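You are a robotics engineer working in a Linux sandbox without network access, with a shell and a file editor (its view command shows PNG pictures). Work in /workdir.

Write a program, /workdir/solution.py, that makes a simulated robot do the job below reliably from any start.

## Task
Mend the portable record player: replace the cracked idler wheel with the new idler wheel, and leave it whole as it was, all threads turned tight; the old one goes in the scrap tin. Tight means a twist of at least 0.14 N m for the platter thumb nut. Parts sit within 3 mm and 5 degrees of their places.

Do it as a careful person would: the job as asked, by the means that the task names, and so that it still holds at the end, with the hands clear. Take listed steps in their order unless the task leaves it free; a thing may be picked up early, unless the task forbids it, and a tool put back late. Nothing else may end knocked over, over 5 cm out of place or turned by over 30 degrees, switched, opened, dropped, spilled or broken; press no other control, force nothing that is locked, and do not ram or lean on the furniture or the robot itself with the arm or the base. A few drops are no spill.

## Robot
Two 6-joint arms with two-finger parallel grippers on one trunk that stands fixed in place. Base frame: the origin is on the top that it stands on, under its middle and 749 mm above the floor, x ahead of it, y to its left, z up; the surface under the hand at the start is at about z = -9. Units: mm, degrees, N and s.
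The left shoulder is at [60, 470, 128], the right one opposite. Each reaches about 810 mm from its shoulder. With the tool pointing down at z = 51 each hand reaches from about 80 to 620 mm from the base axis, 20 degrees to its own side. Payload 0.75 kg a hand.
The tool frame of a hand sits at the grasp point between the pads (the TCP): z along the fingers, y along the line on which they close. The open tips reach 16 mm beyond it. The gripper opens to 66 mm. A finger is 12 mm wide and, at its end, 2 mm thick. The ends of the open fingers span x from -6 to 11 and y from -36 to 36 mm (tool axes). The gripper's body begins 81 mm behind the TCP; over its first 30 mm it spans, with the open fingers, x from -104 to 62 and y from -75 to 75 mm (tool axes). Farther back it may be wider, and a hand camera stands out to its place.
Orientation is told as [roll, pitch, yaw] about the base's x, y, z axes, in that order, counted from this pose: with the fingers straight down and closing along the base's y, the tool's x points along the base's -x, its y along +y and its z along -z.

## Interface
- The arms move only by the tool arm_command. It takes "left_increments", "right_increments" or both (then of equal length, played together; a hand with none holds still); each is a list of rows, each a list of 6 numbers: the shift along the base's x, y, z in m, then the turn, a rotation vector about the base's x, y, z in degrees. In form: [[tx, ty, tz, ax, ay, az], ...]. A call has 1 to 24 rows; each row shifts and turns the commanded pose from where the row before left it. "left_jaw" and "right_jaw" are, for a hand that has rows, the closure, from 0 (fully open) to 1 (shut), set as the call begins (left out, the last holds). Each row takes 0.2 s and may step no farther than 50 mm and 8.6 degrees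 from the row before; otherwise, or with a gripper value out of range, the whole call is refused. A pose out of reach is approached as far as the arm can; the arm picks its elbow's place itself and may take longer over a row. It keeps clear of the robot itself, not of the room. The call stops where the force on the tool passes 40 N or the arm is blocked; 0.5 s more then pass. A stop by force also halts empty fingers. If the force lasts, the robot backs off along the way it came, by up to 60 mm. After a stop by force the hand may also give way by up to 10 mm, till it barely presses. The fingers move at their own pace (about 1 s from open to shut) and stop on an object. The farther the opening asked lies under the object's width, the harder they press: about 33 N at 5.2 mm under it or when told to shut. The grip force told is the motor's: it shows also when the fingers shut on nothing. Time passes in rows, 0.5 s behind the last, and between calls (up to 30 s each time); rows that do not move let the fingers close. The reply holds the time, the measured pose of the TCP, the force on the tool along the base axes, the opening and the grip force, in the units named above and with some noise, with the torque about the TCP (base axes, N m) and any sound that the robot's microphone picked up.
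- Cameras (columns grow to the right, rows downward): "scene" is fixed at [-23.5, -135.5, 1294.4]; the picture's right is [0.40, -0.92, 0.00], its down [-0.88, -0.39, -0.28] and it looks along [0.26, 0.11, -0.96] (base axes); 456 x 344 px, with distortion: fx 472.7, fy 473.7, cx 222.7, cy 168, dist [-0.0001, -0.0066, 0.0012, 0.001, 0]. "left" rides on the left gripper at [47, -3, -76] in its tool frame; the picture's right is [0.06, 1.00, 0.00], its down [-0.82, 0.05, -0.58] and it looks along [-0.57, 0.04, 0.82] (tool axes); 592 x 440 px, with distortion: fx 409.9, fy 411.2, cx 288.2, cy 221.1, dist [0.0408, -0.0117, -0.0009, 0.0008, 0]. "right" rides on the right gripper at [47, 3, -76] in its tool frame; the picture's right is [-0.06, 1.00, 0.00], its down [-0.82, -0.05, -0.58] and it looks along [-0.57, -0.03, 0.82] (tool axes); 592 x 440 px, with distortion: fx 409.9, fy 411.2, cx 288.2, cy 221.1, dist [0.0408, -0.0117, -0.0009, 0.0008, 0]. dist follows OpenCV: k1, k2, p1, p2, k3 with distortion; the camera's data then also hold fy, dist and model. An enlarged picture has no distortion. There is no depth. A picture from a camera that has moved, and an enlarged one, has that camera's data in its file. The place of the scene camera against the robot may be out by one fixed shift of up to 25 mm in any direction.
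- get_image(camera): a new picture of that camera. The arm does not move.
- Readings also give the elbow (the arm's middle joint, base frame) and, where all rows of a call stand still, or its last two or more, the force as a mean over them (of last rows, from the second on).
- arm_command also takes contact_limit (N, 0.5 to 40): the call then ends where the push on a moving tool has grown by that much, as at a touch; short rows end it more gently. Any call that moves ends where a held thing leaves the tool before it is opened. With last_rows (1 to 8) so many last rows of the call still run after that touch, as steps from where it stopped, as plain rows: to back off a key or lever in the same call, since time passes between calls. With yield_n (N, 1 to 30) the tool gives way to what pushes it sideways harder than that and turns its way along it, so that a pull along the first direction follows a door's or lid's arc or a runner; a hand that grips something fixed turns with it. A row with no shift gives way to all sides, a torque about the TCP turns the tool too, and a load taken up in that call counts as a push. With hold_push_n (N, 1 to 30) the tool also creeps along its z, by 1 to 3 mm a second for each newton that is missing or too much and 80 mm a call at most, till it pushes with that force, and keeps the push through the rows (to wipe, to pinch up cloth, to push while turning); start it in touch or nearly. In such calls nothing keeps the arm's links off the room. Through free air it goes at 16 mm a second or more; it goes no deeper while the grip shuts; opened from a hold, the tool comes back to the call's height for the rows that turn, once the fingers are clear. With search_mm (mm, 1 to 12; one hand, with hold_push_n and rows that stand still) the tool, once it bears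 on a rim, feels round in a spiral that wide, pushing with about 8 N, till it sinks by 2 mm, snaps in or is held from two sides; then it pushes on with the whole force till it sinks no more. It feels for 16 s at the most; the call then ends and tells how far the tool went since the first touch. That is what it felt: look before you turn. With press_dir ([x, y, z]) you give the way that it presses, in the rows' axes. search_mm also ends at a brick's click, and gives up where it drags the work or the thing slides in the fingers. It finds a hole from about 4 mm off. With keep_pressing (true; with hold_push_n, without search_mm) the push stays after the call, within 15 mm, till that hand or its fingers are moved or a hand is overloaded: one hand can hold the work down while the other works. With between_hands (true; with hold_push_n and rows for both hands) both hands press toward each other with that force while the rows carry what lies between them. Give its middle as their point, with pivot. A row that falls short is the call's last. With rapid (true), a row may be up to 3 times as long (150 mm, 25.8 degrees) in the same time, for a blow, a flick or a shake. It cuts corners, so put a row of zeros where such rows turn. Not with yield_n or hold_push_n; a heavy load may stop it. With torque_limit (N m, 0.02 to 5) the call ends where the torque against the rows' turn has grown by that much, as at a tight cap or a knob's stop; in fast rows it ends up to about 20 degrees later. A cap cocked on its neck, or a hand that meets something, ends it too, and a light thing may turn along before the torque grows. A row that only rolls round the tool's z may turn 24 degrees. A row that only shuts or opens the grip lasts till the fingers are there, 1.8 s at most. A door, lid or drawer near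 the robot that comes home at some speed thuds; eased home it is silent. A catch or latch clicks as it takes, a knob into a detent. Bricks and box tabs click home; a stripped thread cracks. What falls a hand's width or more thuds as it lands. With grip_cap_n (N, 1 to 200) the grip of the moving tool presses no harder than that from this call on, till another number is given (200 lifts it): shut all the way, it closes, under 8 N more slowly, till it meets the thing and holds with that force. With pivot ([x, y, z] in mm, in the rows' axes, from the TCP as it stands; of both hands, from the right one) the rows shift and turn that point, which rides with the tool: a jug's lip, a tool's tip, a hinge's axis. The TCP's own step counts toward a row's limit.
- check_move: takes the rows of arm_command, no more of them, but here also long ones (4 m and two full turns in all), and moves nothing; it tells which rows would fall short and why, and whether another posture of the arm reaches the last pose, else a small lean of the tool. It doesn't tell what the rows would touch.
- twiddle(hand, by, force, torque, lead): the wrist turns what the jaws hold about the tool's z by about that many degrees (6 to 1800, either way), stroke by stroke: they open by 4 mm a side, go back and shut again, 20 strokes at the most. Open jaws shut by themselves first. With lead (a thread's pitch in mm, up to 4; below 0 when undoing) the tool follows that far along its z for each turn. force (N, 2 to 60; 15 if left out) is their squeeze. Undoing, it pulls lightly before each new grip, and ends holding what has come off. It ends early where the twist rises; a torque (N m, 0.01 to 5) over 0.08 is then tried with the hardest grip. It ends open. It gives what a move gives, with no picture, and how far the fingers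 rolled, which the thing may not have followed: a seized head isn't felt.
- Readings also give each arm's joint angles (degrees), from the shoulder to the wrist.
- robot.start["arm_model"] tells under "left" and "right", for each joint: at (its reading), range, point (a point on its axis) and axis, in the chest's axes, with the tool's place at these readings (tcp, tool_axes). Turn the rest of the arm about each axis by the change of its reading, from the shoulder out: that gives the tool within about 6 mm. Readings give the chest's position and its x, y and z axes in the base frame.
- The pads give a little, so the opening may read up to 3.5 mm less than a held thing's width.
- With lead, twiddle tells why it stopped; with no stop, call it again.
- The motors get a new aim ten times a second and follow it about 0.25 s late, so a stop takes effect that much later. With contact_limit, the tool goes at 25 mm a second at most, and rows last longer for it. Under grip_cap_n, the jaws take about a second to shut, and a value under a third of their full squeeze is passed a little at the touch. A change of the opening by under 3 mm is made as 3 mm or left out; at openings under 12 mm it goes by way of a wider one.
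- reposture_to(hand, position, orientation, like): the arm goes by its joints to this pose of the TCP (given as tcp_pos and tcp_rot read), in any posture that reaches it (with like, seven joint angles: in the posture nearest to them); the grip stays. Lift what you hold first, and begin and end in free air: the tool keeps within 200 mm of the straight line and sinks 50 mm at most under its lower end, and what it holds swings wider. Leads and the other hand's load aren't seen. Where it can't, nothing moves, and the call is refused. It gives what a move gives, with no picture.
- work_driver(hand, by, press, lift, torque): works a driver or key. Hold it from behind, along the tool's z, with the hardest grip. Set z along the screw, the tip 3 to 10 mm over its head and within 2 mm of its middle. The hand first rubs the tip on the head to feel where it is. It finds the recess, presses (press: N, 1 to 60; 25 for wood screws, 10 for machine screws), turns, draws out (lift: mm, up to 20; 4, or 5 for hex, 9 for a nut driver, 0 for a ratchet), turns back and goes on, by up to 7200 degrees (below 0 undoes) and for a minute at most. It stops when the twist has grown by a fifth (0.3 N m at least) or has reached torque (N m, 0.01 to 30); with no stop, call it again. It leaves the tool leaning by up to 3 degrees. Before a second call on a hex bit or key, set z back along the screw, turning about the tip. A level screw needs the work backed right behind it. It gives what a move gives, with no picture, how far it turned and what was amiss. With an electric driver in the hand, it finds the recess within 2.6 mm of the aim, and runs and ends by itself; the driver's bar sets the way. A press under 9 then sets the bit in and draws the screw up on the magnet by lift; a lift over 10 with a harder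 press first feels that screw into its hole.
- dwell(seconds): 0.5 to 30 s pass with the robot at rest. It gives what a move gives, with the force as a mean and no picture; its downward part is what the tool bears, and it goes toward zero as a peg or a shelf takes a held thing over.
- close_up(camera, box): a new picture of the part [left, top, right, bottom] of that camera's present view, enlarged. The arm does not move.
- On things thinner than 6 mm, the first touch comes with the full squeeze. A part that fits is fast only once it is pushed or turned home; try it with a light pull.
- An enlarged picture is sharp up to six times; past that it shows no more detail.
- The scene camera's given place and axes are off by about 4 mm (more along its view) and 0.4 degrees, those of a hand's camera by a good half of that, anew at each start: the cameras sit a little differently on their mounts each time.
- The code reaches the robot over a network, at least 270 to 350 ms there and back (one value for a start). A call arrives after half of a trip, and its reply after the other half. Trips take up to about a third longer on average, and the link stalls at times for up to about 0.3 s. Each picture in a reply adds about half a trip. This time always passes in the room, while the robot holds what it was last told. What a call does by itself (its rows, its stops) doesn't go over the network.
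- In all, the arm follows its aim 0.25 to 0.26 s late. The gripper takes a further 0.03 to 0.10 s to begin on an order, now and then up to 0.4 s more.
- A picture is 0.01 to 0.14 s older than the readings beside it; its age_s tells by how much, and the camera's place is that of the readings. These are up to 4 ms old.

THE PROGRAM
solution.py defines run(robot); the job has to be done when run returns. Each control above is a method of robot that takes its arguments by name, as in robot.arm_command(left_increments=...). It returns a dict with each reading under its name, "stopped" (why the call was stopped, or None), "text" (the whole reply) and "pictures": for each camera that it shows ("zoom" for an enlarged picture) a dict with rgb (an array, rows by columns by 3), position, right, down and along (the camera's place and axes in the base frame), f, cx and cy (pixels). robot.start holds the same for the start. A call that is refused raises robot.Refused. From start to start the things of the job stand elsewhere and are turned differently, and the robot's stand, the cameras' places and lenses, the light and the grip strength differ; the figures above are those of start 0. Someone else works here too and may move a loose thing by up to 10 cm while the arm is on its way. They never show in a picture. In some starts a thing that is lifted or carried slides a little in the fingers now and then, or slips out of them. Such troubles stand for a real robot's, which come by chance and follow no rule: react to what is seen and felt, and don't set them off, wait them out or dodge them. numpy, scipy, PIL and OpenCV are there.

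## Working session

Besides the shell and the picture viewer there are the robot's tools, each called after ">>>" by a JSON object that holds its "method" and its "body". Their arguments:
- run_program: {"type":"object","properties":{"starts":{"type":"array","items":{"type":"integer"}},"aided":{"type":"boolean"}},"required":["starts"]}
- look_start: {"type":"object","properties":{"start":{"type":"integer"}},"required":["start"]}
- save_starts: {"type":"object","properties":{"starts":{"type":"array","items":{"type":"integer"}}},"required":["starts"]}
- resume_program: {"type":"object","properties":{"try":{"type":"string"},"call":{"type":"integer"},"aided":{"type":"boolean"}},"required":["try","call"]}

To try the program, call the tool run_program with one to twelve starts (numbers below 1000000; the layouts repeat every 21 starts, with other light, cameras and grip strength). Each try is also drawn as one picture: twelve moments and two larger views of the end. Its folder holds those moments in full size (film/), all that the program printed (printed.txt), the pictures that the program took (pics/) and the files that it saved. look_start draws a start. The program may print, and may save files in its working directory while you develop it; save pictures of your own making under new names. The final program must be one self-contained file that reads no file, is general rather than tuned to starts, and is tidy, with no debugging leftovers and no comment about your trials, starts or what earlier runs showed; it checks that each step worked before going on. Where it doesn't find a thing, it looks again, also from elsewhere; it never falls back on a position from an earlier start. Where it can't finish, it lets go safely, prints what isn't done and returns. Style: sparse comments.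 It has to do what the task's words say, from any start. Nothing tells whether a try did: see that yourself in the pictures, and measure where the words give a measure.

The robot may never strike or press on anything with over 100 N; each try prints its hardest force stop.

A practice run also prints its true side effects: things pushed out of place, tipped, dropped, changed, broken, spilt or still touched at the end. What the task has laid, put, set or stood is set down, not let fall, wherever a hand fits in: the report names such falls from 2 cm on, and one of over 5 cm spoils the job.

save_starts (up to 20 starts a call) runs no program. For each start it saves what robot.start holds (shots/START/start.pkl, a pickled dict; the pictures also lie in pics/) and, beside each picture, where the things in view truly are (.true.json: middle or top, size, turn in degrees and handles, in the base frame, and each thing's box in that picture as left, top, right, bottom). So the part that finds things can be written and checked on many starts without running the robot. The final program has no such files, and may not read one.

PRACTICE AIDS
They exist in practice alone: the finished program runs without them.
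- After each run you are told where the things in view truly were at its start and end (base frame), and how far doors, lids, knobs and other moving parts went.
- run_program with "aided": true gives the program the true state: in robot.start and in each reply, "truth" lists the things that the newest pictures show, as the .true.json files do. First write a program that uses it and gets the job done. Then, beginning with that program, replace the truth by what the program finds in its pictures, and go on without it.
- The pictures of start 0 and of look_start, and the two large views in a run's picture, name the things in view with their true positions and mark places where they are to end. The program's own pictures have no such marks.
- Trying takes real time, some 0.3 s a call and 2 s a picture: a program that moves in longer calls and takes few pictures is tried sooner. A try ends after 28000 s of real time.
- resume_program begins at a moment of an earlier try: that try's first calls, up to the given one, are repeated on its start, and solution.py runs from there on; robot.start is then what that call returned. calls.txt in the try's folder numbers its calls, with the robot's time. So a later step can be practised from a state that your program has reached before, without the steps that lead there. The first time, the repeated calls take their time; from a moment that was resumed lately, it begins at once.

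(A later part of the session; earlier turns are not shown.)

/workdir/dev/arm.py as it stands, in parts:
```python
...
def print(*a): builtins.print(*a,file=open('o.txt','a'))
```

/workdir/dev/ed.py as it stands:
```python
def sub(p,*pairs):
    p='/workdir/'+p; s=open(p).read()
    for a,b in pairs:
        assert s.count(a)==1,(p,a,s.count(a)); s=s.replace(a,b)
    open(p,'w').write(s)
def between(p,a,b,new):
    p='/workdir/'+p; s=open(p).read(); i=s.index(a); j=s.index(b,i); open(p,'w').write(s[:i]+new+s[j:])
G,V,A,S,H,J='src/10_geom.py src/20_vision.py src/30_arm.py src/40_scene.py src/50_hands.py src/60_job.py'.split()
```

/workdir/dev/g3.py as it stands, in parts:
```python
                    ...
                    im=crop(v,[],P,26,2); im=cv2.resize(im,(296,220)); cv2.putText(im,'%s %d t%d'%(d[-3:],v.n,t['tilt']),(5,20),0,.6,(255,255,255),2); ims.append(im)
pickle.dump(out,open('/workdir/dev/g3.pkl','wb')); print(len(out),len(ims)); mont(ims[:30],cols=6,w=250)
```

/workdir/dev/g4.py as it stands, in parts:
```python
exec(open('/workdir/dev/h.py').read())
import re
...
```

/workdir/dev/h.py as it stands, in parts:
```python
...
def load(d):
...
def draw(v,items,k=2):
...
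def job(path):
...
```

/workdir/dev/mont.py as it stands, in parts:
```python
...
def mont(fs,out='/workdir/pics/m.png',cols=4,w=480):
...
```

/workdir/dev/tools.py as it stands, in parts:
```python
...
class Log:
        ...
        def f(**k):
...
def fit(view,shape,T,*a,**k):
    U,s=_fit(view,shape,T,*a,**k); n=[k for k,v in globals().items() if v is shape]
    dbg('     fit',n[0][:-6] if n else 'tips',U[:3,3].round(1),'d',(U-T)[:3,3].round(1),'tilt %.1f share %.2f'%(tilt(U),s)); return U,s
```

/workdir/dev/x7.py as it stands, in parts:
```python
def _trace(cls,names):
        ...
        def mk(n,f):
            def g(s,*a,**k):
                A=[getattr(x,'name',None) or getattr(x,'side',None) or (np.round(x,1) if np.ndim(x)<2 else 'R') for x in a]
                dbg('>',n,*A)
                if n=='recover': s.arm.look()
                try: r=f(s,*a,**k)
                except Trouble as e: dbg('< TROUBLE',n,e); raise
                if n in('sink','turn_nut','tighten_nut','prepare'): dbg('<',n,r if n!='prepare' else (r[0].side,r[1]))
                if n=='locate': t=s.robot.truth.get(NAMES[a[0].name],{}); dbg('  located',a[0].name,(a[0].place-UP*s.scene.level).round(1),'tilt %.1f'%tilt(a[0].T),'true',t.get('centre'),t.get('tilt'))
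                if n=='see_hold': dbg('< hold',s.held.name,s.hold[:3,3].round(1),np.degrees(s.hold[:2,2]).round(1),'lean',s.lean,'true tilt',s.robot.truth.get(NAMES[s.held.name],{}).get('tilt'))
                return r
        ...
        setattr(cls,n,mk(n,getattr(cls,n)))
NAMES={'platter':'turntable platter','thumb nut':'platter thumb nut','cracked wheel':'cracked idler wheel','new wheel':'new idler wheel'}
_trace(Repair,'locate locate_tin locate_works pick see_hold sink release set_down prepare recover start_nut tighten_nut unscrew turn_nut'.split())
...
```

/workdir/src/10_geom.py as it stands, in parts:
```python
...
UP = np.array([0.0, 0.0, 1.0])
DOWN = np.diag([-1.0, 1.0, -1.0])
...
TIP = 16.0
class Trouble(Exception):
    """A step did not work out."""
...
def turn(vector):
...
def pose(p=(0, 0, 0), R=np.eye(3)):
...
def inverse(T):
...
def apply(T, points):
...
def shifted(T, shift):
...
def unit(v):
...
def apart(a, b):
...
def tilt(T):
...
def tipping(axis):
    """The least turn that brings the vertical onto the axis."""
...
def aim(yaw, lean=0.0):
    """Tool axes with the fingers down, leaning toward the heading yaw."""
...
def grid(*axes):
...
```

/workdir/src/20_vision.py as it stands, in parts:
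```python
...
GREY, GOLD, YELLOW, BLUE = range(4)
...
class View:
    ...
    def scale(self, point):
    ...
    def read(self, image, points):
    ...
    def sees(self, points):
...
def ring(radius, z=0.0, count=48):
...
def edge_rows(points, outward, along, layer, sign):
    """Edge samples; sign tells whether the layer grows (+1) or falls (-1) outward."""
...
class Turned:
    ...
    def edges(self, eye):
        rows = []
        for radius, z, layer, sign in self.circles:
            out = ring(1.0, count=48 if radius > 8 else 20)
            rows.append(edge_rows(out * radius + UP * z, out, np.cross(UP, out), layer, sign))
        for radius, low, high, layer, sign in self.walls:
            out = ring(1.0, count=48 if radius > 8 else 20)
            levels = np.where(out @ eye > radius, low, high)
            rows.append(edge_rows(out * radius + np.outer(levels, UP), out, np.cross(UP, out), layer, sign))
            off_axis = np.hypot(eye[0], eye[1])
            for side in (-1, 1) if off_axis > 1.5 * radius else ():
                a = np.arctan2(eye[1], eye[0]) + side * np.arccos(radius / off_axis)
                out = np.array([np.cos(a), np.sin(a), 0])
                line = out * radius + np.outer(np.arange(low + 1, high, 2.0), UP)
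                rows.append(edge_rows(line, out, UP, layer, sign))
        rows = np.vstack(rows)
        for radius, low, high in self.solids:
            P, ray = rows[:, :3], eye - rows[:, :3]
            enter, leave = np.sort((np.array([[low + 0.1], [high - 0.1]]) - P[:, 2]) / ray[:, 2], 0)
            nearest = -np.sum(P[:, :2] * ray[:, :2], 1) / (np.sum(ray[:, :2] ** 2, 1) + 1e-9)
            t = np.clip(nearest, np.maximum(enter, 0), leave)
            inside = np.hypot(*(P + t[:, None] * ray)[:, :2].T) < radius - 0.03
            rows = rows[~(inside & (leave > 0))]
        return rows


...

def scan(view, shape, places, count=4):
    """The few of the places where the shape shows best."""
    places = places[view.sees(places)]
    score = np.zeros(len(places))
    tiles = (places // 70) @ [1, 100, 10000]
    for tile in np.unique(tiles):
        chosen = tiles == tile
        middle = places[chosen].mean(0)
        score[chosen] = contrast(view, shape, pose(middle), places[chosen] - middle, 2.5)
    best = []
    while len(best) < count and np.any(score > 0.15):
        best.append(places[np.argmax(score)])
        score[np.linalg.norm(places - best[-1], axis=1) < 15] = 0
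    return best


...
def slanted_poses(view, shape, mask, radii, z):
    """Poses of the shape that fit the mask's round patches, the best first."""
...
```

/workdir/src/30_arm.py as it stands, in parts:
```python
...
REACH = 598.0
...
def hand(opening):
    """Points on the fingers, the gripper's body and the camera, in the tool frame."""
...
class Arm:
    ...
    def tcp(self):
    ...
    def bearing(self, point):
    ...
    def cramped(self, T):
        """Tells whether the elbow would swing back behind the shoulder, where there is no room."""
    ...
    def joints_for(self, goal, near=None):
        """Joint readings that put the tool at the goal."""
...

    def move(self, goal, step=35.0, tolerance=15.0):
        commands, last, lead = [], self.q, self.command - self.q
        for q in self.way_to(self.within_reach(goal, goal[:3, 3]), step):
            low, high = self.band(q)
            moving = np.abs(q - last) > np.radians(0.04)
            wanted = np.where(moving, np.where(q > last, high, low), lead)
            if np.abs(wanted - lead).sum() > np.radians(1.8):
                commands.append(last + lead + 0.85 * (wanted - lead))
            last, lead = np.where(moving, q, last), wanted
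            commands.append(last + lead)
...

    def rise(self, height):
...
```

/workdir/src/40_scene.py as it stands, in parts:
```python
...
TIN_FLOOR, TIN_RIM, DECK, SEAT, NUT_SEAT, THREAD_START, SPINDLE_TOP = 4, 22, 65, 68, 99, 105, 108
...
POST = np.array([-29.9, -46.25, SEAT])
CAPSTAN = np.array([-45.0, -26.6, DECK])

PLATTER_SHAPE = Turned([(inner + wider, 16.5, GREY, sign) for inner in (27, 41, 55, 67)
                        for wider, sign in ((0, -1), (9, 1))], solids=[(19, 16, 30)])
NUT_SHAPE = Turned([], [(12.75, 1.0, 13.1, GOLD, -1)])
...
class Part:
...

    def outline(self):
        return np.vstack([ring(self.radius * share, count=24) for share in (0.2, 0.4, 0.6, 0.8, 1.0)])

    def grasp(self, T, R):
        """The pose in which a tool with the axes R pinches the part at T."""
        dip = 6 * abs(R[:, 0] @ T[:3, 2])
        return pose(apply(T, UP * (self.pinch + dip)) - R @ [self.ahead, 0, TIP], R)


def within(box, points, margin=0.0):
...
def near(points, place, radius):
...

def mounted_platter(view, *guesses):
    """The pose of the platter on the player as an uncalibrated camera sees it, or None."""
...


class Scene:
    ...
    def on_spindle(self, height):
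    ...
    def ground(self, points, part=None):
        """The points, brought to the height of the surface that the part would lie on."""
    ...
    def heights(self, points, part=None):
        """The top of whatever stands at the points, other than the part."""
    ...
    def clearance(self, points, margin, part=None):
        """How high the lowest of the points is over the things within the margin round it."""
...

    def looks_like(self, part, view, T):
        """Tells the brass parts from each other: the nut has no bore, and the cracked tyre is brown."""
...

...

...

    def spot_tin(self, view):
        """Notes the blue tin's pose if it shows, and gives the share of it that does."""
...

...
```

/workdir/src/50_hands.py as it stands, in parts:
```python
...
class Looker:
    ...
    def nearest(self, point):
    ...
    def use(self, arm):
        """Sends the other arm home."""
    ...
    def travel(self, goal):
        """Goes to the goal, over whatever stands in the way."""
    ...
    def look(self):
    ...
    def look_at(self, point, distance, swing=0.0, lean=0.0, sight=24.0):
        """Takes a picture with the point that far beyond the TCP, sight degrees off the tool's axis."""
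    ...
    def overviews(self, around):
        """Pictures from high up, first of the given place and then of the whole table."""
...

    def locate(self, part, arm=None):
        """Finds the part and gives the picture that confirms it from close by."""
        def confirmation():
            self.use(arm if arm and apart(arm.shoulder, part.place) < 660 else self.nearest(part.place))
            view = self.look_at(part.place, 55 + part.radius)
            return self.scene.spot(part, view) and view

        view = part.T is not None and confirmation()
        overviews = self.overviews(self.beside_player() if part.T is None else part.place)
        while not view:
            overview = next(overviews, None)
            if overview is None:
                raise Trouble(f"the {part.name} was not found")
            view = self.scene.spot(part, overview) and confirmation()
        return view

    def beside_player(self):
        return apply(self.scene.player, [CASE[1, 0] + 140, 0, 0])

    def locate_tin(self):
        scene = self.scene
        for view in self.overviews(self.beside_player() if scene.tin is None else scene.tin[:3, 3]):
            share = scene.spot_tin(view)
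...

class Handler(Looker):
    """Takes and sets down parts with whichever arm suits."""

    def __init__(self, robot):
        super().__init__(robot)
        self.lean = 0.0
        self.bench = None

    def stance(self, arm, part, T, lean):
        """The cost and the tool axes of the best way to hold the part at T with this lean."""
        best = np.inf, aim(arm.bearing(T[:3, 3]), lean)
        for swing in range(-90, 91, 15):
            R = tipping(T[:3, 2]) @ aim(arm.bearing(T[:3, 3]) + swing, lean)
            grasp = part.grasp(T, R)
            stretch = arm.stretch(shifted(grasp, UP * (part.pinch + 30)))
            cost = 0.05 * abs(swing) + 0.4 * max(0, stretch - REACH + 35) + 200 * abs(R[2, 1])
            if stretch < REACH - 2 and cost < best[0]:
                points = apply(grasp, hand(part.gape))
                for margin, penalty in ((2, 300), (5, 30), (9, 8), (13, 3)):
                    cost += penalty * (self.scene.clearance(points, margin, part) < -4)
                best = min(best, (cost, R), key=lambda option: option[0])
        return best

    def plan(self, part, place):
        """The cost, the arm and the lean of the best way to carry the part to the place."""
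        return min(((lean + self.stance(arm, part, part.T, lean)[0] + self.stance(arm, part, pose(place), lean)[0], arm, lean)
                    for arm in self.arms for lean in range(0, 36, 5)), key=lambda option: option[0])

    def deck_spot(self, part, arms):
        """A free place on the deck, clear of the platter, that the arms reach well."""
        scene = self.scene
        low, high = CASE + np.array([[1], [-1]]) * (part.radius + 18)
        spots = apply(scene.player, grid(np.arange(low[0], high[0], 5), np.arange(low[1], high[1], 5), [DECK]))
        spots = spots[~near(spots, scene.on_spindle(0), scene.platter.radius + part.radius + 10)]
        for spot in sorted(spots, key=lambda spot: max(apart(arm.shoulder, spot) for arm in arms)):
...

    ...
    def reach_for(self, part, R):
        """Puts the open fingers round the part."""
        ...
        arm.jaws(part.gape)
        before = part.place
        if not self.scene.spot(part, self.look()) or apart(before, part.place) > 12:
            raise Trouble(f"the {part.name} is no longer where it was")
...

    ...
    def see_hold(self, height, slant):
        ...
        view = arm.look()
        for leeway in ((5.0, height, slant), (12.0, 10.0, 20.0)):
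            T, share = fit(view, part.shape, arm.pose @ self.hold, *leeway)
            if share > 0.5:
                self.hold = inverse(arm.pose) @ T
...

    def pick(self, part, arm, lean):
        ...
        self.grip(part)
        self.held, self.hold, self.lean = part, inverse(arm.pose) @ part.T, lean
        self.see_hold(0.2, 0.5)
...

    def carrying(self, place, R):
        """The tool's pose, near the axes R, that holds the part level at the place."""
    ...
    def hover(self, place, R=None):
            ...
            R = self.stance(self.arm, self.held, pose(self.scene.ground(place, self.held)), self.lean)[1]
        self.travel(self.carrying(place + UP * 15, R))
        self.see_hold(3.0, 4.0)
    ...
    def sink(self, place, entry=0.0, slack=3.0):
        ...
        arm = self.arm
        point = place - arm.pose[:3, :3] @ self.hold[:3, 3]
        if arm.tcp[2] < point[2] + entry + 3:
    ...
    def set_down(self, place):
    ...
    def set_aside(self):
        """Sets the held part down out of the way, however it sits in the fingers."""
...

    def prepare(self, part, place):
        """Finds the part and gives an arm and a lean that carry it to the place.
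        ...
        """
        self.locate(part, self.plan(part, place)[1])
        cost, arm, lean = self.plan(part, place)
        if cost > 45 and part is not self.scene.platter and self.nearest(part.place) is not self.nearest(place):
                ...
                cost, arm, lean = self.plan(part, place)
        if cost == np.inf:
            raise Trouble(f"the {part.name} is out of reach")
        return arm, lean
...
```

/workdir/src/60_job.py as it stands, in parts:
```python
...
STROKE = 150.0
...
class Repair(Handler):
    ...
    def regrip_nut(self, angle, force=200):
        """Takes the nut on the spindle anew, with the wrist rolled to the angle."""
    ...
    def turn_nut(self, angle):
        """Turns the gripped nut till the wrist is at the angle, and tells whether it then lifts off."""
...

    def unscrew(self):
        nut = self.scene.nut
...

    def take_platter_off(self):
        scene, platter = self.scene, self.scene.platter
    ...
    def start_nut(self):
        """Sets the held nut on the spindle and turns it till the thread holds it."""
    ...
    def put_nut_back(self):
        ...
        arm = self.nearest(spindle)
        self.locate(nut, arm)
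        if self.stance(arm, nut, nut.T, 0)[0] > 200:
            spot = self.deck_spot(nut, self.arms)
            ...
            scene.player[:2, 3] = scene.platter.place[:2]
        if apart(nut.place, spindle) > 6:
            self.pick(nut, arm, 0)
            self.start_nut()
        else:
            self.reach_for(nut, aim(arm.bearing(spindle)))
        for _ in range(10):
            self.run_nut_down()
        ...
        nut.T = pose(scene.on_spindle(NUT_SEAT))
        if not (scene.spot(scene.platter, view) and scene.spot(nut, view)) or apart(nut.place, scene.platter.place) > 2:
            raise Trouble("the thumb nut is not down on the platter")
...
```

```bash
cd /workdir && mkdir -p bak && cp -r src bak/src_026 && python3 - <<'E'
exec(open('/workdir/dev/ed.py').read())
sub(V,('''            levels = np.where(out @ eye > radius, low, high)
            rows.append(edge_rows(out * radius + np.outer(levels, UP), out, np.cross(UP, out), layer, sign))
''','''            for z, face_shows in ((low, eye[2] < low), (high, eye[2] > high)):
                rim = out[(out @ eye > radius) != face_shows]
                rows.append(edge_rows(rim * radius + UP * z, rim, np.cross(UP, rim), layer, sign))
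'''),
('''def scan(view, shape, places, count=4):''','''def peaks(places, score, least, count):
    best = []
    while len(best) < count and np.any(score > least):
        best.append(places[np.argmax(score)])
        score = score * (np.linalg.norm(places - best[-1], axis=1) > 15)
    return best


def scan(view, shape, places, count=4):'''),
('''    best = []
    while len(best) < count and np.any(score > 0.15):
        best.append(places[np.argmax(score)])
        score[np.linalg.norm(places - best[-1], axis=1) < 15] = 0
    return best
''','''    return peaks(places, score, 0.15, count)


def patches(view, mask, places, radius, count):
    """The few of the places that show deepest in the mask, by the radius at least."""
    depth = view.read(cv2.distanceTransform(np.uint8(mask * view.free), cv2.DIST_L2, 5), places)
    return peaks(places, depth * np.linalg.norm(places - view.T[:3, 3], axis=1) / view.f[0], radius, count)
'''))
sub(S,('''CAPSTAN = np.array''','''CAPSTAN = np.array'''),
('''PLATTER_SHAPE = Turned''','''TABLE = np.array([[70, -600], [540, 600]])

PLATTER_SHAPE = Turned'''),
('''    def outline(self):
        return np.vstack([ring(self.radius * share, count=24) for share in (0.2, 0.4, 0.6, 0.8, 1.0)])
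''','''    def middle(self, T):
        return apply(T, UP * self.height / 2)

    def outline(self):
        foot = [ring(self.radius * share, count=24) for share in (0.2, 0.4, 0.6, 0.8, 1.0)]
        return np.vstack([*foot, ring(self.radius, self.height, 24)])
'''),
('''        dip = 6 * abs(R[:, 0] @ T[:3, 2])
        return pose(apply(T, UP * (self.pinch + dip)) - R @ [self.ahead, 0, TIP], R)
''','''        tips = apply(T, UP * (self.pinch + 6 * abs(R[:, 0] @ T[:3, 2]))) - UP * 4 * (1 - T[2, 2] ** 2)
        return pose(tips - R @ [self.ahead, 0, TIP], R)
'''))
between(S,"    def looks_like(","    def spot_tin(",'''    def follow(self, part, view):
        """Tells whether the part still lies where it was, and notes its exact pose."""
        guess, height, slant, least, reach = part.T, 8.0, 2.0, 0.52, 8.0
        if tilt(part.T) < 8:
            guess, slant = pose(part.place), 0.3
        if part is self.nut:
            below = self.ground(part.place) - part.place
            guess, height, least, reach = shifted(guess, below * (abs(below[2]) < 4)), slant, 0.58, 5.0
        T, share = fit(view, part.shape, guess, 5.0, height, slant)
        if share < least or apart(T[:3, 3], part.place) > reach:
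            return False
        part.T = T
        return True

    def guesses(self, part, view):
        """Rough poses of the part: lying flat anywhere, leaning on something or tumbled."""
        places = self.ground(grid(*(range(low, high, 3) for low, high in TABLE.T), [0]), part)
        yield from map(pose, scan(view, part.shape, places))
        grey = view.layers[..., GREY]
        brass = view.layers[..., GOLD] > 0.5 * grey + 5
        if part is self.platter:
            grooves = cv2.blur(grey, (3, 3)) < 0.95 * cv2.blur(grey, (31, 31))
            yield from slanted_poses(view, part.shape, grooves, (36, 41, 50, 55, 64), part.height)[:3]
        elif part is self.nut:
            places[:, 2] = np.minimum(self.heights(places, part), places[:, 2] + 16) + 11
            axes = unit(np.vstack([UP, ring(1, 1.4, 6), ring(1, 0.3, 9)]))
            for place, axis in itertools.product(patches(view, brass, places, 4.0, 4), axes):
                yield pose(place - axis * part.height / 2, tipping(axis))
        else:
            yield from slanted_poses(view, part.shape, brass, [13.3], part.height)[:3]

    def may_lie(self, part, T):
        """Tells whether the part would rest on something there, in no other part's place."""
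        points = apply(T, part.outline())
        others = [other.middle(other.T) for other in self.parts if other is not part and other.T is not None]
        return (within(TABLE, part.middle(T)) and np.min((points - self.ground(points, part))[:, 2]) > -8
                and self.clearance(points, 3.0, part) < 10
                and np.linalg.norm(others - part.middle(T), axis=1).min() > 6)

    def right_colours(self, part, view, T):
        """Checks for brass, and tells the wheels apart: the cracked tyre is brown."""
        def colour(points):
            seen = view.sees(points)
            return np.median(view.read(view.rgb, points[seen] if seen.any() else points), 0)

        brass, tyre = (colour(apply(T, ring(radius, 7.5))) for radius in (9, 17))
        if part in (self.old, self.new) and (tyre[0] - tyre[2] / 2 > 46) != (part is self.old):
            return False
        return part is self.platter or brass[2] < 0.5 * brass[0]

    def by_bore(self, views, T):
        """The nut's pose, turned over if its bore shows that it lies the other way round."""
        turned = T @ pose(UP * self.nut.height, DOWN)
        view, U = max(itertools.product(views, (T, turned)), key=lambda pair: facing(*pair))
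        bore, face = (view.read(view.rgb, apply(U, ring(radius)))[:, 0] for radius in (2.5, 6.0))
        bored = np.mean(np.abs(bore - face) / (bore + face + 10)) > 0.07
        return T if bored == (U is T) else turned

    def spot(self, part, views, guess=None):
        """The pose of the part that fits the pictures best, however it lies, or None."""
        best = 0.58, None
        for T in itertools.chain([] if guess is None else [guess], self.guesses(part, views[0])):
            T, share = fit(views[0], part.shape, T, 5.0, 10.0, 20.0)
            if share > 0.5 and self.may_lie(part, T) and self.right_colours(part, views[0], T):
                shares = [share] + [fit(view, part.shape, T, 2.0, 2.0, 3.0)[1] for view in views[1:]]
                best = max(best, (np.mean(sorted(shares)[-2:]), T), key=lambda option: option[0])
        return self.by_bore(views, best[1]) if part is self.nut and best[1] is not None else best[1]

''')
sub(S,('''def mounted_platter(''','''def facing(view, T):
    """How squarely the picture shows the foot of a part at T."""
    return unit(T[:3, 3] - view.T[:3, 3]) @ T[:3, 2] * view.sees(T[:3, 3])


def mounted_platter('''))
between(H,"    def locate(self, part","    def beside_player",'''    def locate(self, part, arm=None):
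        """Finds the part and gives a picture of it from close by."""
        def close_look(place, swing=0.0, sight=24.0):
            self.use(arm if arm and apart(arm.shoulder, place) < 660 else self.nearest(place))
            return self.look_at(place, 55 + part.radius, swing, sight=sight)

        scene = self.scene
        views = [] if part.T is None else [close_look(part.place)]
        if views and scene.follow(part, views[0]):
            return views[0]
        for view in itertools.chain(views, self.overviews(part.place if views else self.beside_player())):
            T = scene.spot(part, [view], part.T)
            if T is not None:
                views = [close_look(part.middle(T), swing, 34.0) for swing in (70, -70, 0)]
                T = scene.spot(part, sorted(views, key=lambda view: facing(view, T)), T)
            if T is not None:
                part.T = T
                scene.follow(part, views[-1])
                return views[-1]
        raise Trouble(f"the {part.name} was not found")

''')
sub(H,('''        before = part.place
        if not self.scene.spot(part, self.look()) or apart(before, part.place) > 12:''','''        if not self.scene.follow(part, self.look()):'''))
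sub(J,("scene.spot(scene.platter, view) and scene.spot(nut, view)","scene.follow(scene.platter, view) and scene.follow(nut, view)"))
E
cat > dev/g5.py <<'E'
exec(open('/workdir/dev/h.py').read())
import time
L=pickle.load(open('/workdir/dev/g3.pkl','rb')); last=None; ims=[]
for d,n,P,tl in L:
    if d!=last: w=job(d+'/k3'); V={v.n:v for v in views(d)}; last=d; p0=w.scene.platter.T; t0=[v.truth['turntable platter'] for v in V.values() if 'turntable platter' in v.truth][0]
    v=V[n]; sc=w.scene
    if v.opening<30: continue
    sc.platter.T=shifted(p0,np.subtract(v.truth['turntable platter']['centre'],t0['centre']))
    t=time.time(); T=sc.spot(sc.nut,[v])
    if T is None: print(d[-3:],n,'scale %.1f'%v.scale(P),'true',tl,'none'); continue
    U=max((T,T@pose(UP*14,DOWN)),key=lambda U:facing(v,U)); bore,face=(v.read(v.rgb,apply(U,ring(r)))[:,0] for r in (2.5,6))
    print(d[-3:],n,'scale %.1f'%v.scale(P),'true',tl,'got %.0f'%tilt(T),T[:3,2],(sc.nut.middle(T)-P).round(),'share %.2f'%fit(v,NUT_SHAPE,T,0,1,1)[1],'facing %.2f bore %.2f'%(facing(v,U),np.mean(abs(bore-face)/(bore+face+10))),'%.1fs'%(time.time()-t))
E
python3 dev/g5.py
```

```text
128 142 scale 3.0 true 38 got 37 [-0.24  0.55  0.8 ] [-0. -0.  0.] share 0.82 facing 0.96 bore 0.01 0.8s
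128 144 scale 2.7 true 38 got 37 [-0.23  0.55  0.8 ] [-0. -0.  0.] share 0.88 facing 0.96 bore 0.00 0.8s
128 147 scale 3.3 true 38 got 35 [-0.27  0.51  0.82] [-0.  1.  0.] share 0.96 facing 1.00 bore 0.01 0.7s
128 470 scale 2.8 true 85 got 82 [-0.21  0.97  0.15] [0. 0. 1.] share 0.85 facing 0.35 bore 0.01 0.8s
128 476 scale 4.6 true 85 none
130 139 scale 3.2 true 34 got 23 [-0.25  0.3   0.92] [-1. -0.  0.] share 1.00 facing 0.99 bore 0.01 0.8s
130 141 scale 2.9 true 34 got 21 [-0.2   0.29  0.94] [-1. -1.  0.] share 0.96 facing 0.99 bore 0.01 0.7s
130 144 scale 3.4 true 34 got 34 [-0.44  0.34  0.83] [-0. -0.  1.] share 0.73 facing 0.97 bore 0.02 0.8s
131 123 scale 3.1 true 41 got 38 [0.57 0.25 0.78] [-1.  0.  1.] share 0.80 facing 0.56 bore 0.00 1.2s
131 125 scale 1.4 true 41 got 37 [0.54 0.28 0.8 ] [ 1. -2. -3.] share 0.97 facing 0.58 bore 0.00 1.7s
131 127 scale 2.9 true 41 got 40 [0.58 0.27 0.77] [-1. -0.  1.] share 0.83 facing 0.60 bore 0.00 1.3s
131 130 scale 3.2 true 41 got 40 [0.58 0.27 0.77] [-1.  0.  1.] share 0.80 facing 0.63 bore 0.00 1.2s
131 157 scale 2.2 true 180 got 179 [ 0.01  0.01 -1.  ] [-2.  0.  2.] share 0.82 facing 0.83 bore 0.55 0.8s
131 159 scale 1.3 true 180 got 178 [ 0.02 -0.02 -1.  ] [-1.  0.  2.] share 0.87 facing 0.82 bore 0.68 0.8s
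131 161 scale 1.3 true 180 got 177 [-0.05  0.01 -1.  ] [-1. -1.  1.] share 0.83 facing 0.76 bore 0.51 1.1s
131 163 scale 1.4 true 180 got 158 [ 0.14 -0.35 -0.92] [-0. -2.  3.] share 0.62 facing 1.00 bore 0.40 1.1s
131 167 scale 1.4 true 180 got 178 [ 0.01 -0.03 -1.  ] [-1. -2. -0.] share 0.98 facing 0.56 bore 0.73 1.6s
131 199 scale 1.8 true 180 got 178 [ 0.02 -0.01 -1.  ] [-2. -0.  1.] share 0.83 facing 0.83 bore 0.58 0.7s
131 202 scale 2.8 true 180 got 179 [ 0.01 -0.   -1.  ] [-2.  0.  2.] share 0.84 facing 0.81 bore 0.59 0.7s
131 235 scale 1.1 true 180 got 176 [ 0.03  0.06 -1.  ] [ 5.  4. -4.] share 1.00 facing 0.50 bore 0.40 2.0s
131 240 scale 1.3 true 180 got 178 [ 0.    0.04 -1.  ] [ 4.  2. -3.] share 1.00 facing 0.43 bore 0.41 2.2s
131 249 scale 1.3 true 180 got 175 [ 0.04 -0.07 -1.  ] [ 6.  7. -3.] share 0.72 facing 0.26 bore 0.15 2.1s
131 263 scale 1.1 true 180 got 176 [ 0.04  0.06 -1.  ] [ 5.  4. -3.] share 0.98 facing 0.50 bore 0.42 2.1s
131 268 scale 1.3 true 180 got 177 [ 0.    0.05 -1.  ] [ 3.  2. -3.] share 0.97 facing 0.44 bore 0.44 2.1s
131 281 scale 1.3 true 180 none
131 313 scale 1.2 true 180 got 175 [ 0.05  0.07 -1.  ] [ 4.  4. -2.] share 1.00 facing 0.50 bore 0.37 1.8s
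131 351 scale 1.1 true 180 got 176 [ 0.04  0.05 -1.  ] [ 4.  3. -3.] share 1.00 facing 0.50 bore 0.42 1.7s
131 353 scale 1.2 true 180 got 176 [ 0.04  0.05 -1.  ] [ 4.  4. -2.] share 1.00 facing 0.50 bore 0.42 2.0s
131 355 scale 1.1 true 180 got 177 [ 0.01  0.06 -1.  ] [ 3.  6. -4.] share 0.98 facing 0.53 bore 0.42 2.0s
131 366 scale 1.8 true 180 got 178 [ 0.03 -0.   -1.  ] [-0.  1.  2.] share 0.78 facing 0.87 bore 0.54 0.8s
131 371 scale 2.8 true 180 got 180 [ 0.01 -0.01 -1.  ] [0. 0. 1.] share 0.88 facing 0.79 bore 0.52 0.7s
131 399 scale 2.1 true 85 got 90 [ 0.79 -0.62 -0.  ] [ 1.  1. -1.] share 0.68 facing 0.23 bore 0.23 0.7s
131 404 scale 3.6 true 85 none
131 415 scale 4.7 true 85 none
131 419 scale 4.6 true 83 none
131 450 scale 2.1 true 85 got 89 [ 0.38 -0.92  0.02] [ 1. -1. -4.] share 0.82 facing 0.28 bore 0.31 1.1s
134 133 scale 1.5 true 179 got 156 [ 0.27 -0.3  -0.91] [ 2. -1.  1.] share 0.65 facing 1.00 bore 0.44 0.8s
134 135 scale 1.4 true 179 got 179 [ 0.02 -0.   -1.  ] [0. 0. 2.] share 0.82 facing 0.84 bore 0.50 0.7s
134 137 scale 1.4 true 179 got 177 [ 0.02 -0.05 -1.  ] [1. 1. 2.] share 0.75 facing 0.89 bore 0.50 1.2s
134 141 scale 1.2 true 179 got 178 [ 0.02 -0.02 -1.  ] [ 0.  3. -2.] share 0.95 facing 0.59 bore 0.51 1.8s
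134 149 scale 1.1 true 179 got 179 [ 0.02  0.   -1.  ] [ 2.  4. -2.] share 0.98 facing 0.57 bore 0.47 1.8s
134 155 scale 1.4 true 179 got 174 [ 0.   -0.1  -0.99] [ 1. -2. -1.] share 0.95 facing 0.58 bore 0.70 1.1s
134 157 scale 3.0 true 179 got 179 [-0.   -0.02 -1.  ] [0. 1. 2.] share 0.77 facing 0.93 bore 0.51 0.8s
134 185 scale 2.3 true 179 got 178 [ 0.02  0.02 -1.  ] [-0.  1.  4.] share 0.77 facing 0.98 bore 0.33 0.8s
134 210 scale 2.3 true 179 got 179 [ 0.01  0.   -1.  ] [-0.  1.  3.] share 0.68 facing 0.97 bore 0.35 0.7s
134 246 scale 1.2 true 180 got 179 [ 0.02  0.01 -1.  ] [ 3.  4. -1.] share 1.00 facing 0.51 bore 0.47 2.1s
134 328 scale 1.2 true 180 got 178 [ 0.01  0.03 -1.  ] [ 3.  5. -1.] share 0.98 facing 0.51 bore 0.50 1.9s
134 332 scale 0.8 true 180 got 164 [-0.19 -0.21 -0.96] [149. 190. -14.] share 0.82 facing 0.13 bore 0.03 1.6s
134 356 scale 1.2 true 180 got 178 [ 0.01  0.03 -1.  ] [ 2.  4. -1.] share 1.00 facing 0.52 bore 0.48 1.7s
134 360 scale 0.8 true 180 got 5 [0.06 0.05 1.  ] [149. 183. -10.] share 0.87 facing 0.00 bore 0.00 1.3s
134 395 scale 1.2 true 180 got 179 [ 0.02  0.02 -1.  ] [ 3.  4. -1.] share 0.98 facing 0.53 bore 0.49 1.9s
134 397 scale 1.2 true 180 got 178 [ 0.01  0.02 -1.  ] [ 3.  4. -1.] share 1.00 facing 0.51 bore 0.50 1.8s
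134 418 scale 0.8 true 180 got 178 [ 0.03  0.03 -1.  ] [ 4.  8. -3.] share 1.00 facing 0.52 bore 0.29 1.5s
134 428 scale 0.8 true 180 got 178 [ 0.03  0.01 -1.  ] [ 2.  6. -3.] share 0.97 facing 0.53 bore 0.37 1.5s
134 450 scale 2.4 true 180 got 164 [ 0.26  0.11 -0.96] [5. 1. 2.] share 0.97 facing 0.99 bore 0.39 0.6s
134 514 scale 2.3 true 179 got 179 [-0.01  0.01 -1.  ] [0. 1. 4.] share 0.74 facing 0.97 bore 0.34 0.7s
134 523 scale 1.4 true 179 got 176 [ 0.   -0.07 -1.  ] [ 0. -0.  1.] share 0.88 facing 0.56 bore 0.68 1.0s
134 525 scale 3.0 true 179 got 179 [ 0.   -0.01 -1.  ] [1. 1. 2.] share 0.75 facing 0.93 bore 0.49 0.7s
134 527 scale 1.4 true 179 got 150 [ 0.41 -0.29 -0.87] [ 3. -1.  1.] share 0.63 facing 1.00 bore 0.43 0.6s
134 531 scale 1.4 true 179 got 177 [ 0.03 -0.04 -1.  ] [ 3. -1.  0.] share 0.90 facing 0.57 bore 0.63 1.8s
136 132 scale 3.0 true 36 none
136 134 scale 2.7 true 36 none
136 137 scale 3.5 true 36 none
136 406 scale 2.6 true 85 none
136 409 scale 3.2 true 85 none
136 410 scale 3.2 true 85 none
136 415 scale 2.7 true 85 none
136 418 scale 3.2 true 85 none
137 147 scale 1.5 true 180 none
137 149 scale 1.4 true 180 got 179 [ 0.01 -0.01 -1.  ] [-1. -1.  2.] share 0.83 facing 0.86 bore 0.48 0.7s
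137 151 scale 1.7 true 180 none
```

```bash
cd /workdir && cat > dev/g6.py <<'E'
exec(open('/workdir/dev/h.py').read())
L=pickle.load(open('/workdir/dev/g3.pkl','rb')); ims=[]
for d,n,P,tl in L:
    if (d[-3:],n) not in [('136',132),('136',409),('137',147),('137',151),('134',332),('134',360)]: continue
    w=job(d+'/k3'); v={v.n:v for v in views(d)}[n]; sc=w.scene
    m=v.layers[...,GOLD]>0.5*v.layers[...,GREY]+5
    T=sc.spot(sc.nut,[v]); im=draw(v,[(NUT_SHAPE,T)] if T is not None else [],1)
    e=m^(cv2.erode(np.uint8(m),np.ones((3,3)))>0); im[e]=(255,0,255); ims.append(im)
    print(d,n,P,sc.level,v.read(v.rgb,P))
    R=[fit(v,NUT_SHAPE,G,5,10,20) for G in sc.guesses(sc.nut,v)]
    for T,s in sorted(R,key=lambda r:-r[1])[:2]: print('  ',sc.nut.middle(T),tilt(T),s,sc.may_lie(sc.nut,T),sc.right_colours(sc.nut,v,T))
mont(ims,cols=3,w=500)
E
python3 dev/g6.py
```

```text
026_start134 332 [390.19 264.68  29.94] 6.944405554809819 [250.81 233.31 196.54]
   [538.95 454.97  16.19] 16.23213401200038 0.8157894736842105 True True
   [544.82 430.96  18.68] 4.042979543804417 0.8108108108108109 False True
026_start134 360 [390.19 264.68  29.94] 6.944405554809819 [254.53 237.81 199.22]
   [ 375.6  -148.46   81.98] 0.01818528480610512 0.8837209302325582 True False
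   [547.42 469.69  17.62] 17.68264938433406 0.8709677419354839 False True
026_start136 132 [341.85  -5.84 110.13] 0.12668557901375266 [241.05 227.59 126.81]
   [340.26  -1.55 121.13] 75.19214877126333 0.48333333333333334 True True
   [345.74   9.04  86.53] 18.231019943006498 0.4166666666666667 False True
026_start136 409 [291.85 -64.84  77.13] 0.12668557901375266 [90.46 64.54  9.59]
   [291.81 -64.4   79.08] 81.17901605422405 0.8166666666666667 False True
   [292.45 -63.46  79.43] 67.60430506232105 0.5166666666666667 False True
026_start137 147 [320.49 150.73  93.66] 2.6577365040686374 [123.03  92.09  21.42]
   [323.91 146.92  88.03] 24.987948384771705 0.95 False True
   [323.13 147.6   90.31] 24.846583391158234 0.9333333333333333 False True
026_start137 151 [320.49 150.73  93.66] 2.6577365040686374 [210.5  189.03  86.29]
   [321.37 153.68 107.36] 12.053054938785555 0.8833333333333333 False False
   [ 313.6  -285.28   25.61] 31.829020793359877 0.5166666666666667 True True
```

View /workdir/pics/m.png

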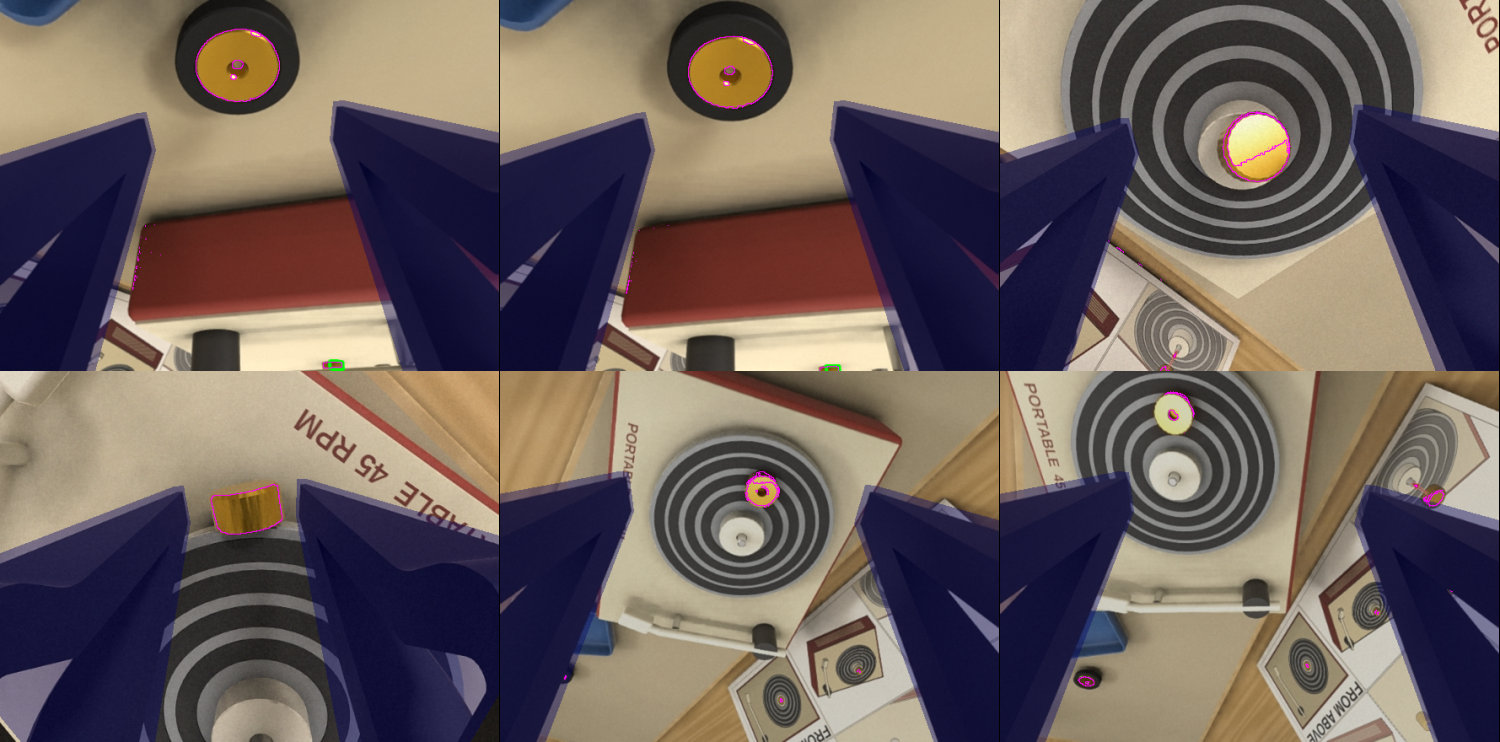

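```bash
cd /workdir && python3 - <<'E'
exec(open('/workdir/dev/ed.py').read())
between(S,"    def may_lie(","    def right_colours",'''    def may_lie(self, part, T):
        """Tells whether the part would rest on something there, in no other part's place."""
        middle = part.middle(T)
        others = [other.middle(other.T) for other in self.parts if other is not part and other.T is not None]
        return (within(TABLE, middle) and middle[2] > self.ground(middle, part)[2] - 4
                and self.clearance(apply(T, part.outline()), 3.0, part) < 10
                and np.linalg.norm(others - middle, axis=1).min() > 8)

''')
between(S,"        best = 0.58, None","    def spot_tin(",'''        most, best = 0.58, None
        for view in views:
            for T in itertools.chain([] if guess is None else [guess], self.guesses(part, view)):
                T, share = fit(view, part.shape, T, 5.0, 10.0, 20.0)
                if share > 0.5 and self.may_lie(part, T) and self.right_colours(part, view, T):
                    shares = [share if other is view else fit(other, part.shape, T, 2.0, 2.0, 2.0)[1] for other in views]
                    score = np.average(sorted(shares), weights=np.arange(len(views)) + 0.5)
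                    if score > most:
                        most, best = score, T
        return self.by_bore(views, best) if part is self.nut and best is not None else best

''')
sub(S,('''        yield from map(pose, scan(view, part.shape, places))
        grey''','''        places = places[np.linalg.norm(places - view.T[:3, 3], axis=1) < 480]
        yield from map(pose, scan(view, part.shape, places))
        grey'''))
sub(H,("T = scene.spot(part, sorted(views, key=lambda view: facing(view, T)), T)","T = scene.spot(part, views, T)"),
("        self.lean = 0.0\n",""),
("class Handler(Looker):","MOST_LEAN = 35\nASKEW = 12.0\n\n\nclass Handler(Looker):"),
("self.held, self.hold, self.lean = part, inverse(arm.pose) @ part.T, lean","self.held, self.hold = part, inverse(arm.pose) @ part.T"),
("point = place - arm.pose[:3, :3] @ self.hold[:3, 3]","point = place - self.foot(arm.pose[:3, :3])"),
('''        for leeway in ((5.0, height, slant), (12.0, 10.0, 20.0)):
            T, share = fit(view, part.shape, arm.pose @ self.hold, *leeway)
''','''        for angle in np.radians([0, 8, -8, 16, -16, 26, -26]):
            swung = pose(UP * TIP, turn([0, angle, 0])) @ pose(-UP * TIP)
            T, share = fit(view, part.shape, arm.pose @ swung @ self.hold, 5.0, *((8.0, 6.0) if angle else (height, slant)))
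'''),
('''        self.locate(part, self.plan(part, place)[1])
''','''        self.find_upright(part, self.plan(part, place)[1])
'''),
('''    def prepare(self''','''    def find_upright(self, part, arm=None):
        """Finds the part. If it has tumbled, sets it aside as nearly upright as the hand can, till it stands."""
        for _ in range(6):
            self.locate(part, arm)
            if tilt(part.T) < ASKEW:
                return
            ways = itertools.product(self.arms, range(-MOST_LEAN, MOST_LEAN + 1, 7))
            self.pick(part, *min(ways, key=lambda way: self.stance(way[0], part, part.T, way[1])[0]))
            self.set_aside()
        raise Trouble(f"the {part.name} does not stand upright")

    def prepare(self'''),
("        if cost == np.inf:\n","        if cost > 1000:\n"))
between(H,"    def stance(","    def deck_spot",'''    def stance(self, arm, part, T, lean):
        """The cost and the tool axes of the best way to hold the part at T with this lean."""
        best = np.inf, None
        for swing in sorted(range(-90, 91, 15), key=abs):
            R = aim(arm.bearing(T[:3, 3]) + swing, lean)
            grasp = part.grasp(T, R)
            _, across, along = T[:3, 2] @ R
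            stretch = arm.stretch(shifted(grasp, UP * (part.pinch + 30)))
            cost = (0.05 * abs(swing) + 0.5 * np.degrees(np.arccos(np.clip(-along, -1, 1)))
                    + 200 * max(0, abs(across) - 0.1) + 0.4 * max(0, stretch - REACH + 35))
            if max(stretch, arm.stretch(grasp)) > REACH - 2 or arm.cramped(grasp):
                cost += 1000
            elif cost < best[0]:
                cost += 3 * max(0, 20 - np.degrees(arm.joints_for(grasp)[4]))
                points = apply(grasp, hand(part.gape))
                for margin, penalty in ((2, 300), (5, 30), (9, 8), (13, 3)):
                    cost += penalty * (self.scene.clearance(points, margin, part) < -4)
            best = min(best, (cost, R), key=lambda option: option[0])
        return best

    def plan(self, part, place):
        """The cost, the arm and the lean of the best way to carry the part to the place."""
        return min(((self.stance(arm, part, part.T, lean)[0] + self.stance(arm, part, pose(place), lean)[0], arm, lean)
                    for arm in self.arms for lean in range(0, MOST_LEAN + 1, 5)), key=lambda option: option[0])

''')
between(H,"    def carrying(","        self.travel(self.carrying(place + UP * 15",'''    def foot(self, R):
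        """The way from a tool with the axes R to where the held part would rest."""
        T = pose(R=R) @ self.hold
        if tilt(T) < ASKEW:
            return T[:3, 3]
        return np.r_[self.held.middle(T)[:2], apply(T, self.held.outline())[:, 2].min()]

    def carrying(self, place, R):
        """The tool's pose, near the axes R, that holds the part at the place, level if it can."""
        if tilt(pose(R=R) @ self.hold) < ASKEW:
            R = tipping(R @ self.hold[:3, 2]).T @ R
        return pose(place - self.foot(R), R)

    def hover(self, place, R=None):
        """Brings the held part over the place and checks how it is held."""
        if R is None:
            lean = np.clip(np.degrees(np.arctan2(-self.hold[0, 2], -self.hold[2, 2])), -MOST_LEAN, MOST_LEAN)
            R = self.stance(self.arm, self.held, pose(self.scene.ground(place, self.held)), lean)[1]
''')
sub(A,("step=35.0, tolerance=15.0","step=35.0, tolerance=20.0"))
between(J,"    def unscrew(self):","    def take_platter_off",'''    def stroke(self, angle):
        """Gives the nut a stroke that ends at the angle, and takes it along if it comes off."""
        self.regrip_nut(-angle)
        reach = self.arm.tcp[2] - self.scene.level - THREAD_START
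        if self.turn_nut(angle):
            self.held, self.hold = self.scene.nut, pose(UP * reach, DOWN)
            self.arm.rise(12)

    def nut_is_on(self):
        nut = self.scene.nut
        return apart(nut.place, self.scene.on_spindle(0)) < 6 and tilt(nut.T) < ASKEW

    def unscrew(self):
        nut = self.scene.nut
        self.reach_for(nut, aim(self.arm.bearing(nut.place)))
        for _ in range(16):
            self.stroke(STROKE)
            if self.held:
                return self.set_aside()
        raise Trouble("the thumb nut did not come off")

    def take_nut_off(self):
        self.find_upright(self.scene.nut)
        if self.nut_is_on():
            self.unscrew()
        self.clear_nut_away()

    def clear_nut_away(self):
        scene, nut = self.scene, self.scene.nut
        self.find_upright(nut)
        if np.any(near(np.array([scene.on_spindle(0), self.bench]), nut.place, scene.platter.radius + nut.radius + 4)):
            spot = self.deck_spot(nut, [self.nearest(nut.place)])
            self.pick(nut, *self.plan(nut, spot)[1:])
            self.set_down(spot)

''')
sub(J,('''        self.locate(nut, arm)
        if self.stance''','''        self.find_upright(nut, arm)
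        if self.stance'''),
('''        if apart(nut.place, spindle) > 6:
            self.pick(nut, arm, 0)
            self.start_nut()
        else:
            self.reach_for(nut, aim(arm.bearing(spindle)))
''','''        if self.nut_is_on():
            self.reach_for(nut, aim(arm.bearing(spindle)))
            self.stroke(-STROKE)
        else:
            self.pick(nut, arm, 0)
        if self.held:
            self.start_nut()
'''))
sub('dev/x7.py',("'lean',s.lean,",""))
E
python3 dev/g5.py | awk '/none/ || /^13[67]/ || /134 3[36]/'
python3 - <<'E'
exec(open('/workdir/dev/h.py').read())
import time,re
for d in sorted(glob.glob('/workdir/runs/02[34]_*')):
    d=os.path.basename(d)
    if not os.path.exists('/workdir/runs/%s/k8.pkl'%d): continue
    o=[]
    for k,f in (('k4',lambda w:(w.scene.platter,w.bench)),('k6',lambda w:(w.scene.old,w.scene.tin[:3,3]+UP*4)),('k7',lambda w:(w.scene.new,apply(w.scene.player,POST))),('k8',lambda w:(w.scene.platter,w.scene.on_spindle(SEAT)))):
        w=job(d+'/'+k)
        for p in w.scene.parts: p.gape=34 if p is w.scene.nut else 53
        t=time.time(); c,a,l=w.plan(*f(w)); o.append('%4.0f %s %2d'%(c,a.side[0],l))
    print(d,' |'.join(o),'%.1fs'%(time.time()-t),' was',' '.join(a[0]+b for a,b in re.findall(r"< prepare \('(\w+)', (\d+)",open('/workdir/runs/%s/o.txt'%d).read())))
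E
```

```text
128 476 scale 4.6 true 85 none
131 281 scale 1.3 true 180 none
131 404 scale 3.6 true 85 none
131 415 scale 4.7 true 85 none
131 419 scale 4.6 true 83 none
134 332 scale 0.8 true 180 none
134 360 scale 0.8 true 180 none
136 132 scale 3.0 true 36 none
136 134 scale 2.7 true 36 none
136 137 scale 3.5 true 36 none
136 406 scale 2.6 true 85 got 81 [-0.59 -0.79  0.16] [0. 1. 0.] share 0.93 facing 0.45 bore 0.01 1.2s
136 409 scale 3.2 true 85 got 81 [-0.6  -0.79  0.15] [-0.  0.  2.] share 0.82 facing 0.21 bore 0.01 0.7s
136 410 scale 3.2 true 85 got 81 [-0.6  -0.78  0.16] [0. 0. 1.] share 0.75 facing 0.22 bore 0.01 0.7s
136 415 scale 2.7 true 85 got 81 [-0.59 -0.79  0.16] [0. 1. 1.] share 0.92 facing 0.54 bore 0.01 0.8s
136 418 scale 3.2 true 85 got 81 [-0.6  -0.79  0.15] [-0.  1.  2.] share 0.92 facing 0.33 bore 0.01 0.7s
137 147 scale 1.5 true 180 got 155 [ 0.14 -0.4  -0.91] [ 3. -4. -6.] share 0.97 facing 0.98 bore 0.38 0.8s
137 149 scale 1.4 true 180 got 179 [ 0.01 -0.01 -1.  ] [-1. -1.  2.] share 0.83 facing 0.86 bore 0.48 0.7s
137 151 scale 1.7 true 180 none
023_start107    0 l  0 |1062 r 35 |1060 l 35 |   0 l  0 0.2s  was l0 r20 l0 l0
023_start108    0 l  0 |  32 r 30 |  32 r 30 |   0 l  0 0.2s  was l0 r30 r30 l0
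023_start110    0 l  0 |  33 r 30 |  33 r 30 |   0 l  0 0.2s  was l0 r25 r25 l0
023_start112    0 l  0 |1052 r 35 |1052 r 35 |   1 l  0 0.1s  was l0 r15 l0 l0
023_start113   11 l 10 |  26 r 20 |  26 r 20 |  11 l 10 0.2s  was l10 r20 r20 l10
023_start115   11 l 10 |   7 r  5 |   9 r  5 |  11 l 10 0.2s  was l10 r5 r5 l10
023_start116    0 l  0 |  31 r 25 |  28 r 25 |   0 l  0 0.1s  was l0 r25 r25 l0
023_start117    0 l  0 |  48 r 35 |  48 r 35 |   0 l  0 0.1s  was l0 r10 l0 l0
023_start123    0 l  0 |  38 r 35 |  38 r 35 |   0 l  0 0.2s  was l0 r35 r35 l0
023_start124   18 l 15 |   5 r  5 |   5 r  5 |  18 l 15 0.2s  was l15 r5 r5 l15
024_start105    0 l  0 |  48 r 35 |  42 l 30 |   0 l  0 0.2s  was l0 r10 l30 l0
024_start106   12 l 10 |  17 r 15 |  17 r 15 |  12 l 10 0.2s  was l10 r15 r15 l10
024_start109    0 l  0 |  41 r 35 |  41 r 35 |   0 l  0 0.1s  was l0 r35 r35 l0 l0
024_start111    0 l  0 |  31 r 30 |  32 r 25 |   0 l  0 0.2s  was l0 r30 r30 l0 l0
024_start114   25 l 25 |   2 r  0 |   2 r  0 |  25 l 25 0.2s  was l25 r0 r0 l25
024_start118    0 l  0 |  20 r 15 |  20 r 15 |   0 l  0 0.2s  was l0 r15 r15 l0 l0
024_start119    0 l  0 |  25 r 20 |  24 r 20 |   0 l  0 0.2s  was l0 r20 r20 l0
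024_start120    7 l  5 |  15 r 15 |  15 r 15 |   7 l  5 0.2s  was l5 r15 r15 l5
024_start121    0 l  0 |  34 r 25 |  33 r 25 |   0 l  0 0.2s  was l0 r25 r25 l0
024_start122    0 l  0 |  47 r 35 |  47 r 35 |   0 l  0 0.2s  was l0 l0 r15 l0 l0
024_start124   18 l 15 |   5 r  5 |   5 r  5 |  18 l 15 0.2s  was l15 r5 r5 l15 l15
024_start126    0 l  0 |  48 r 35 |  42 l 30 |   0 l  0 0.2s  was l0 r10 l30 l0 l0
```

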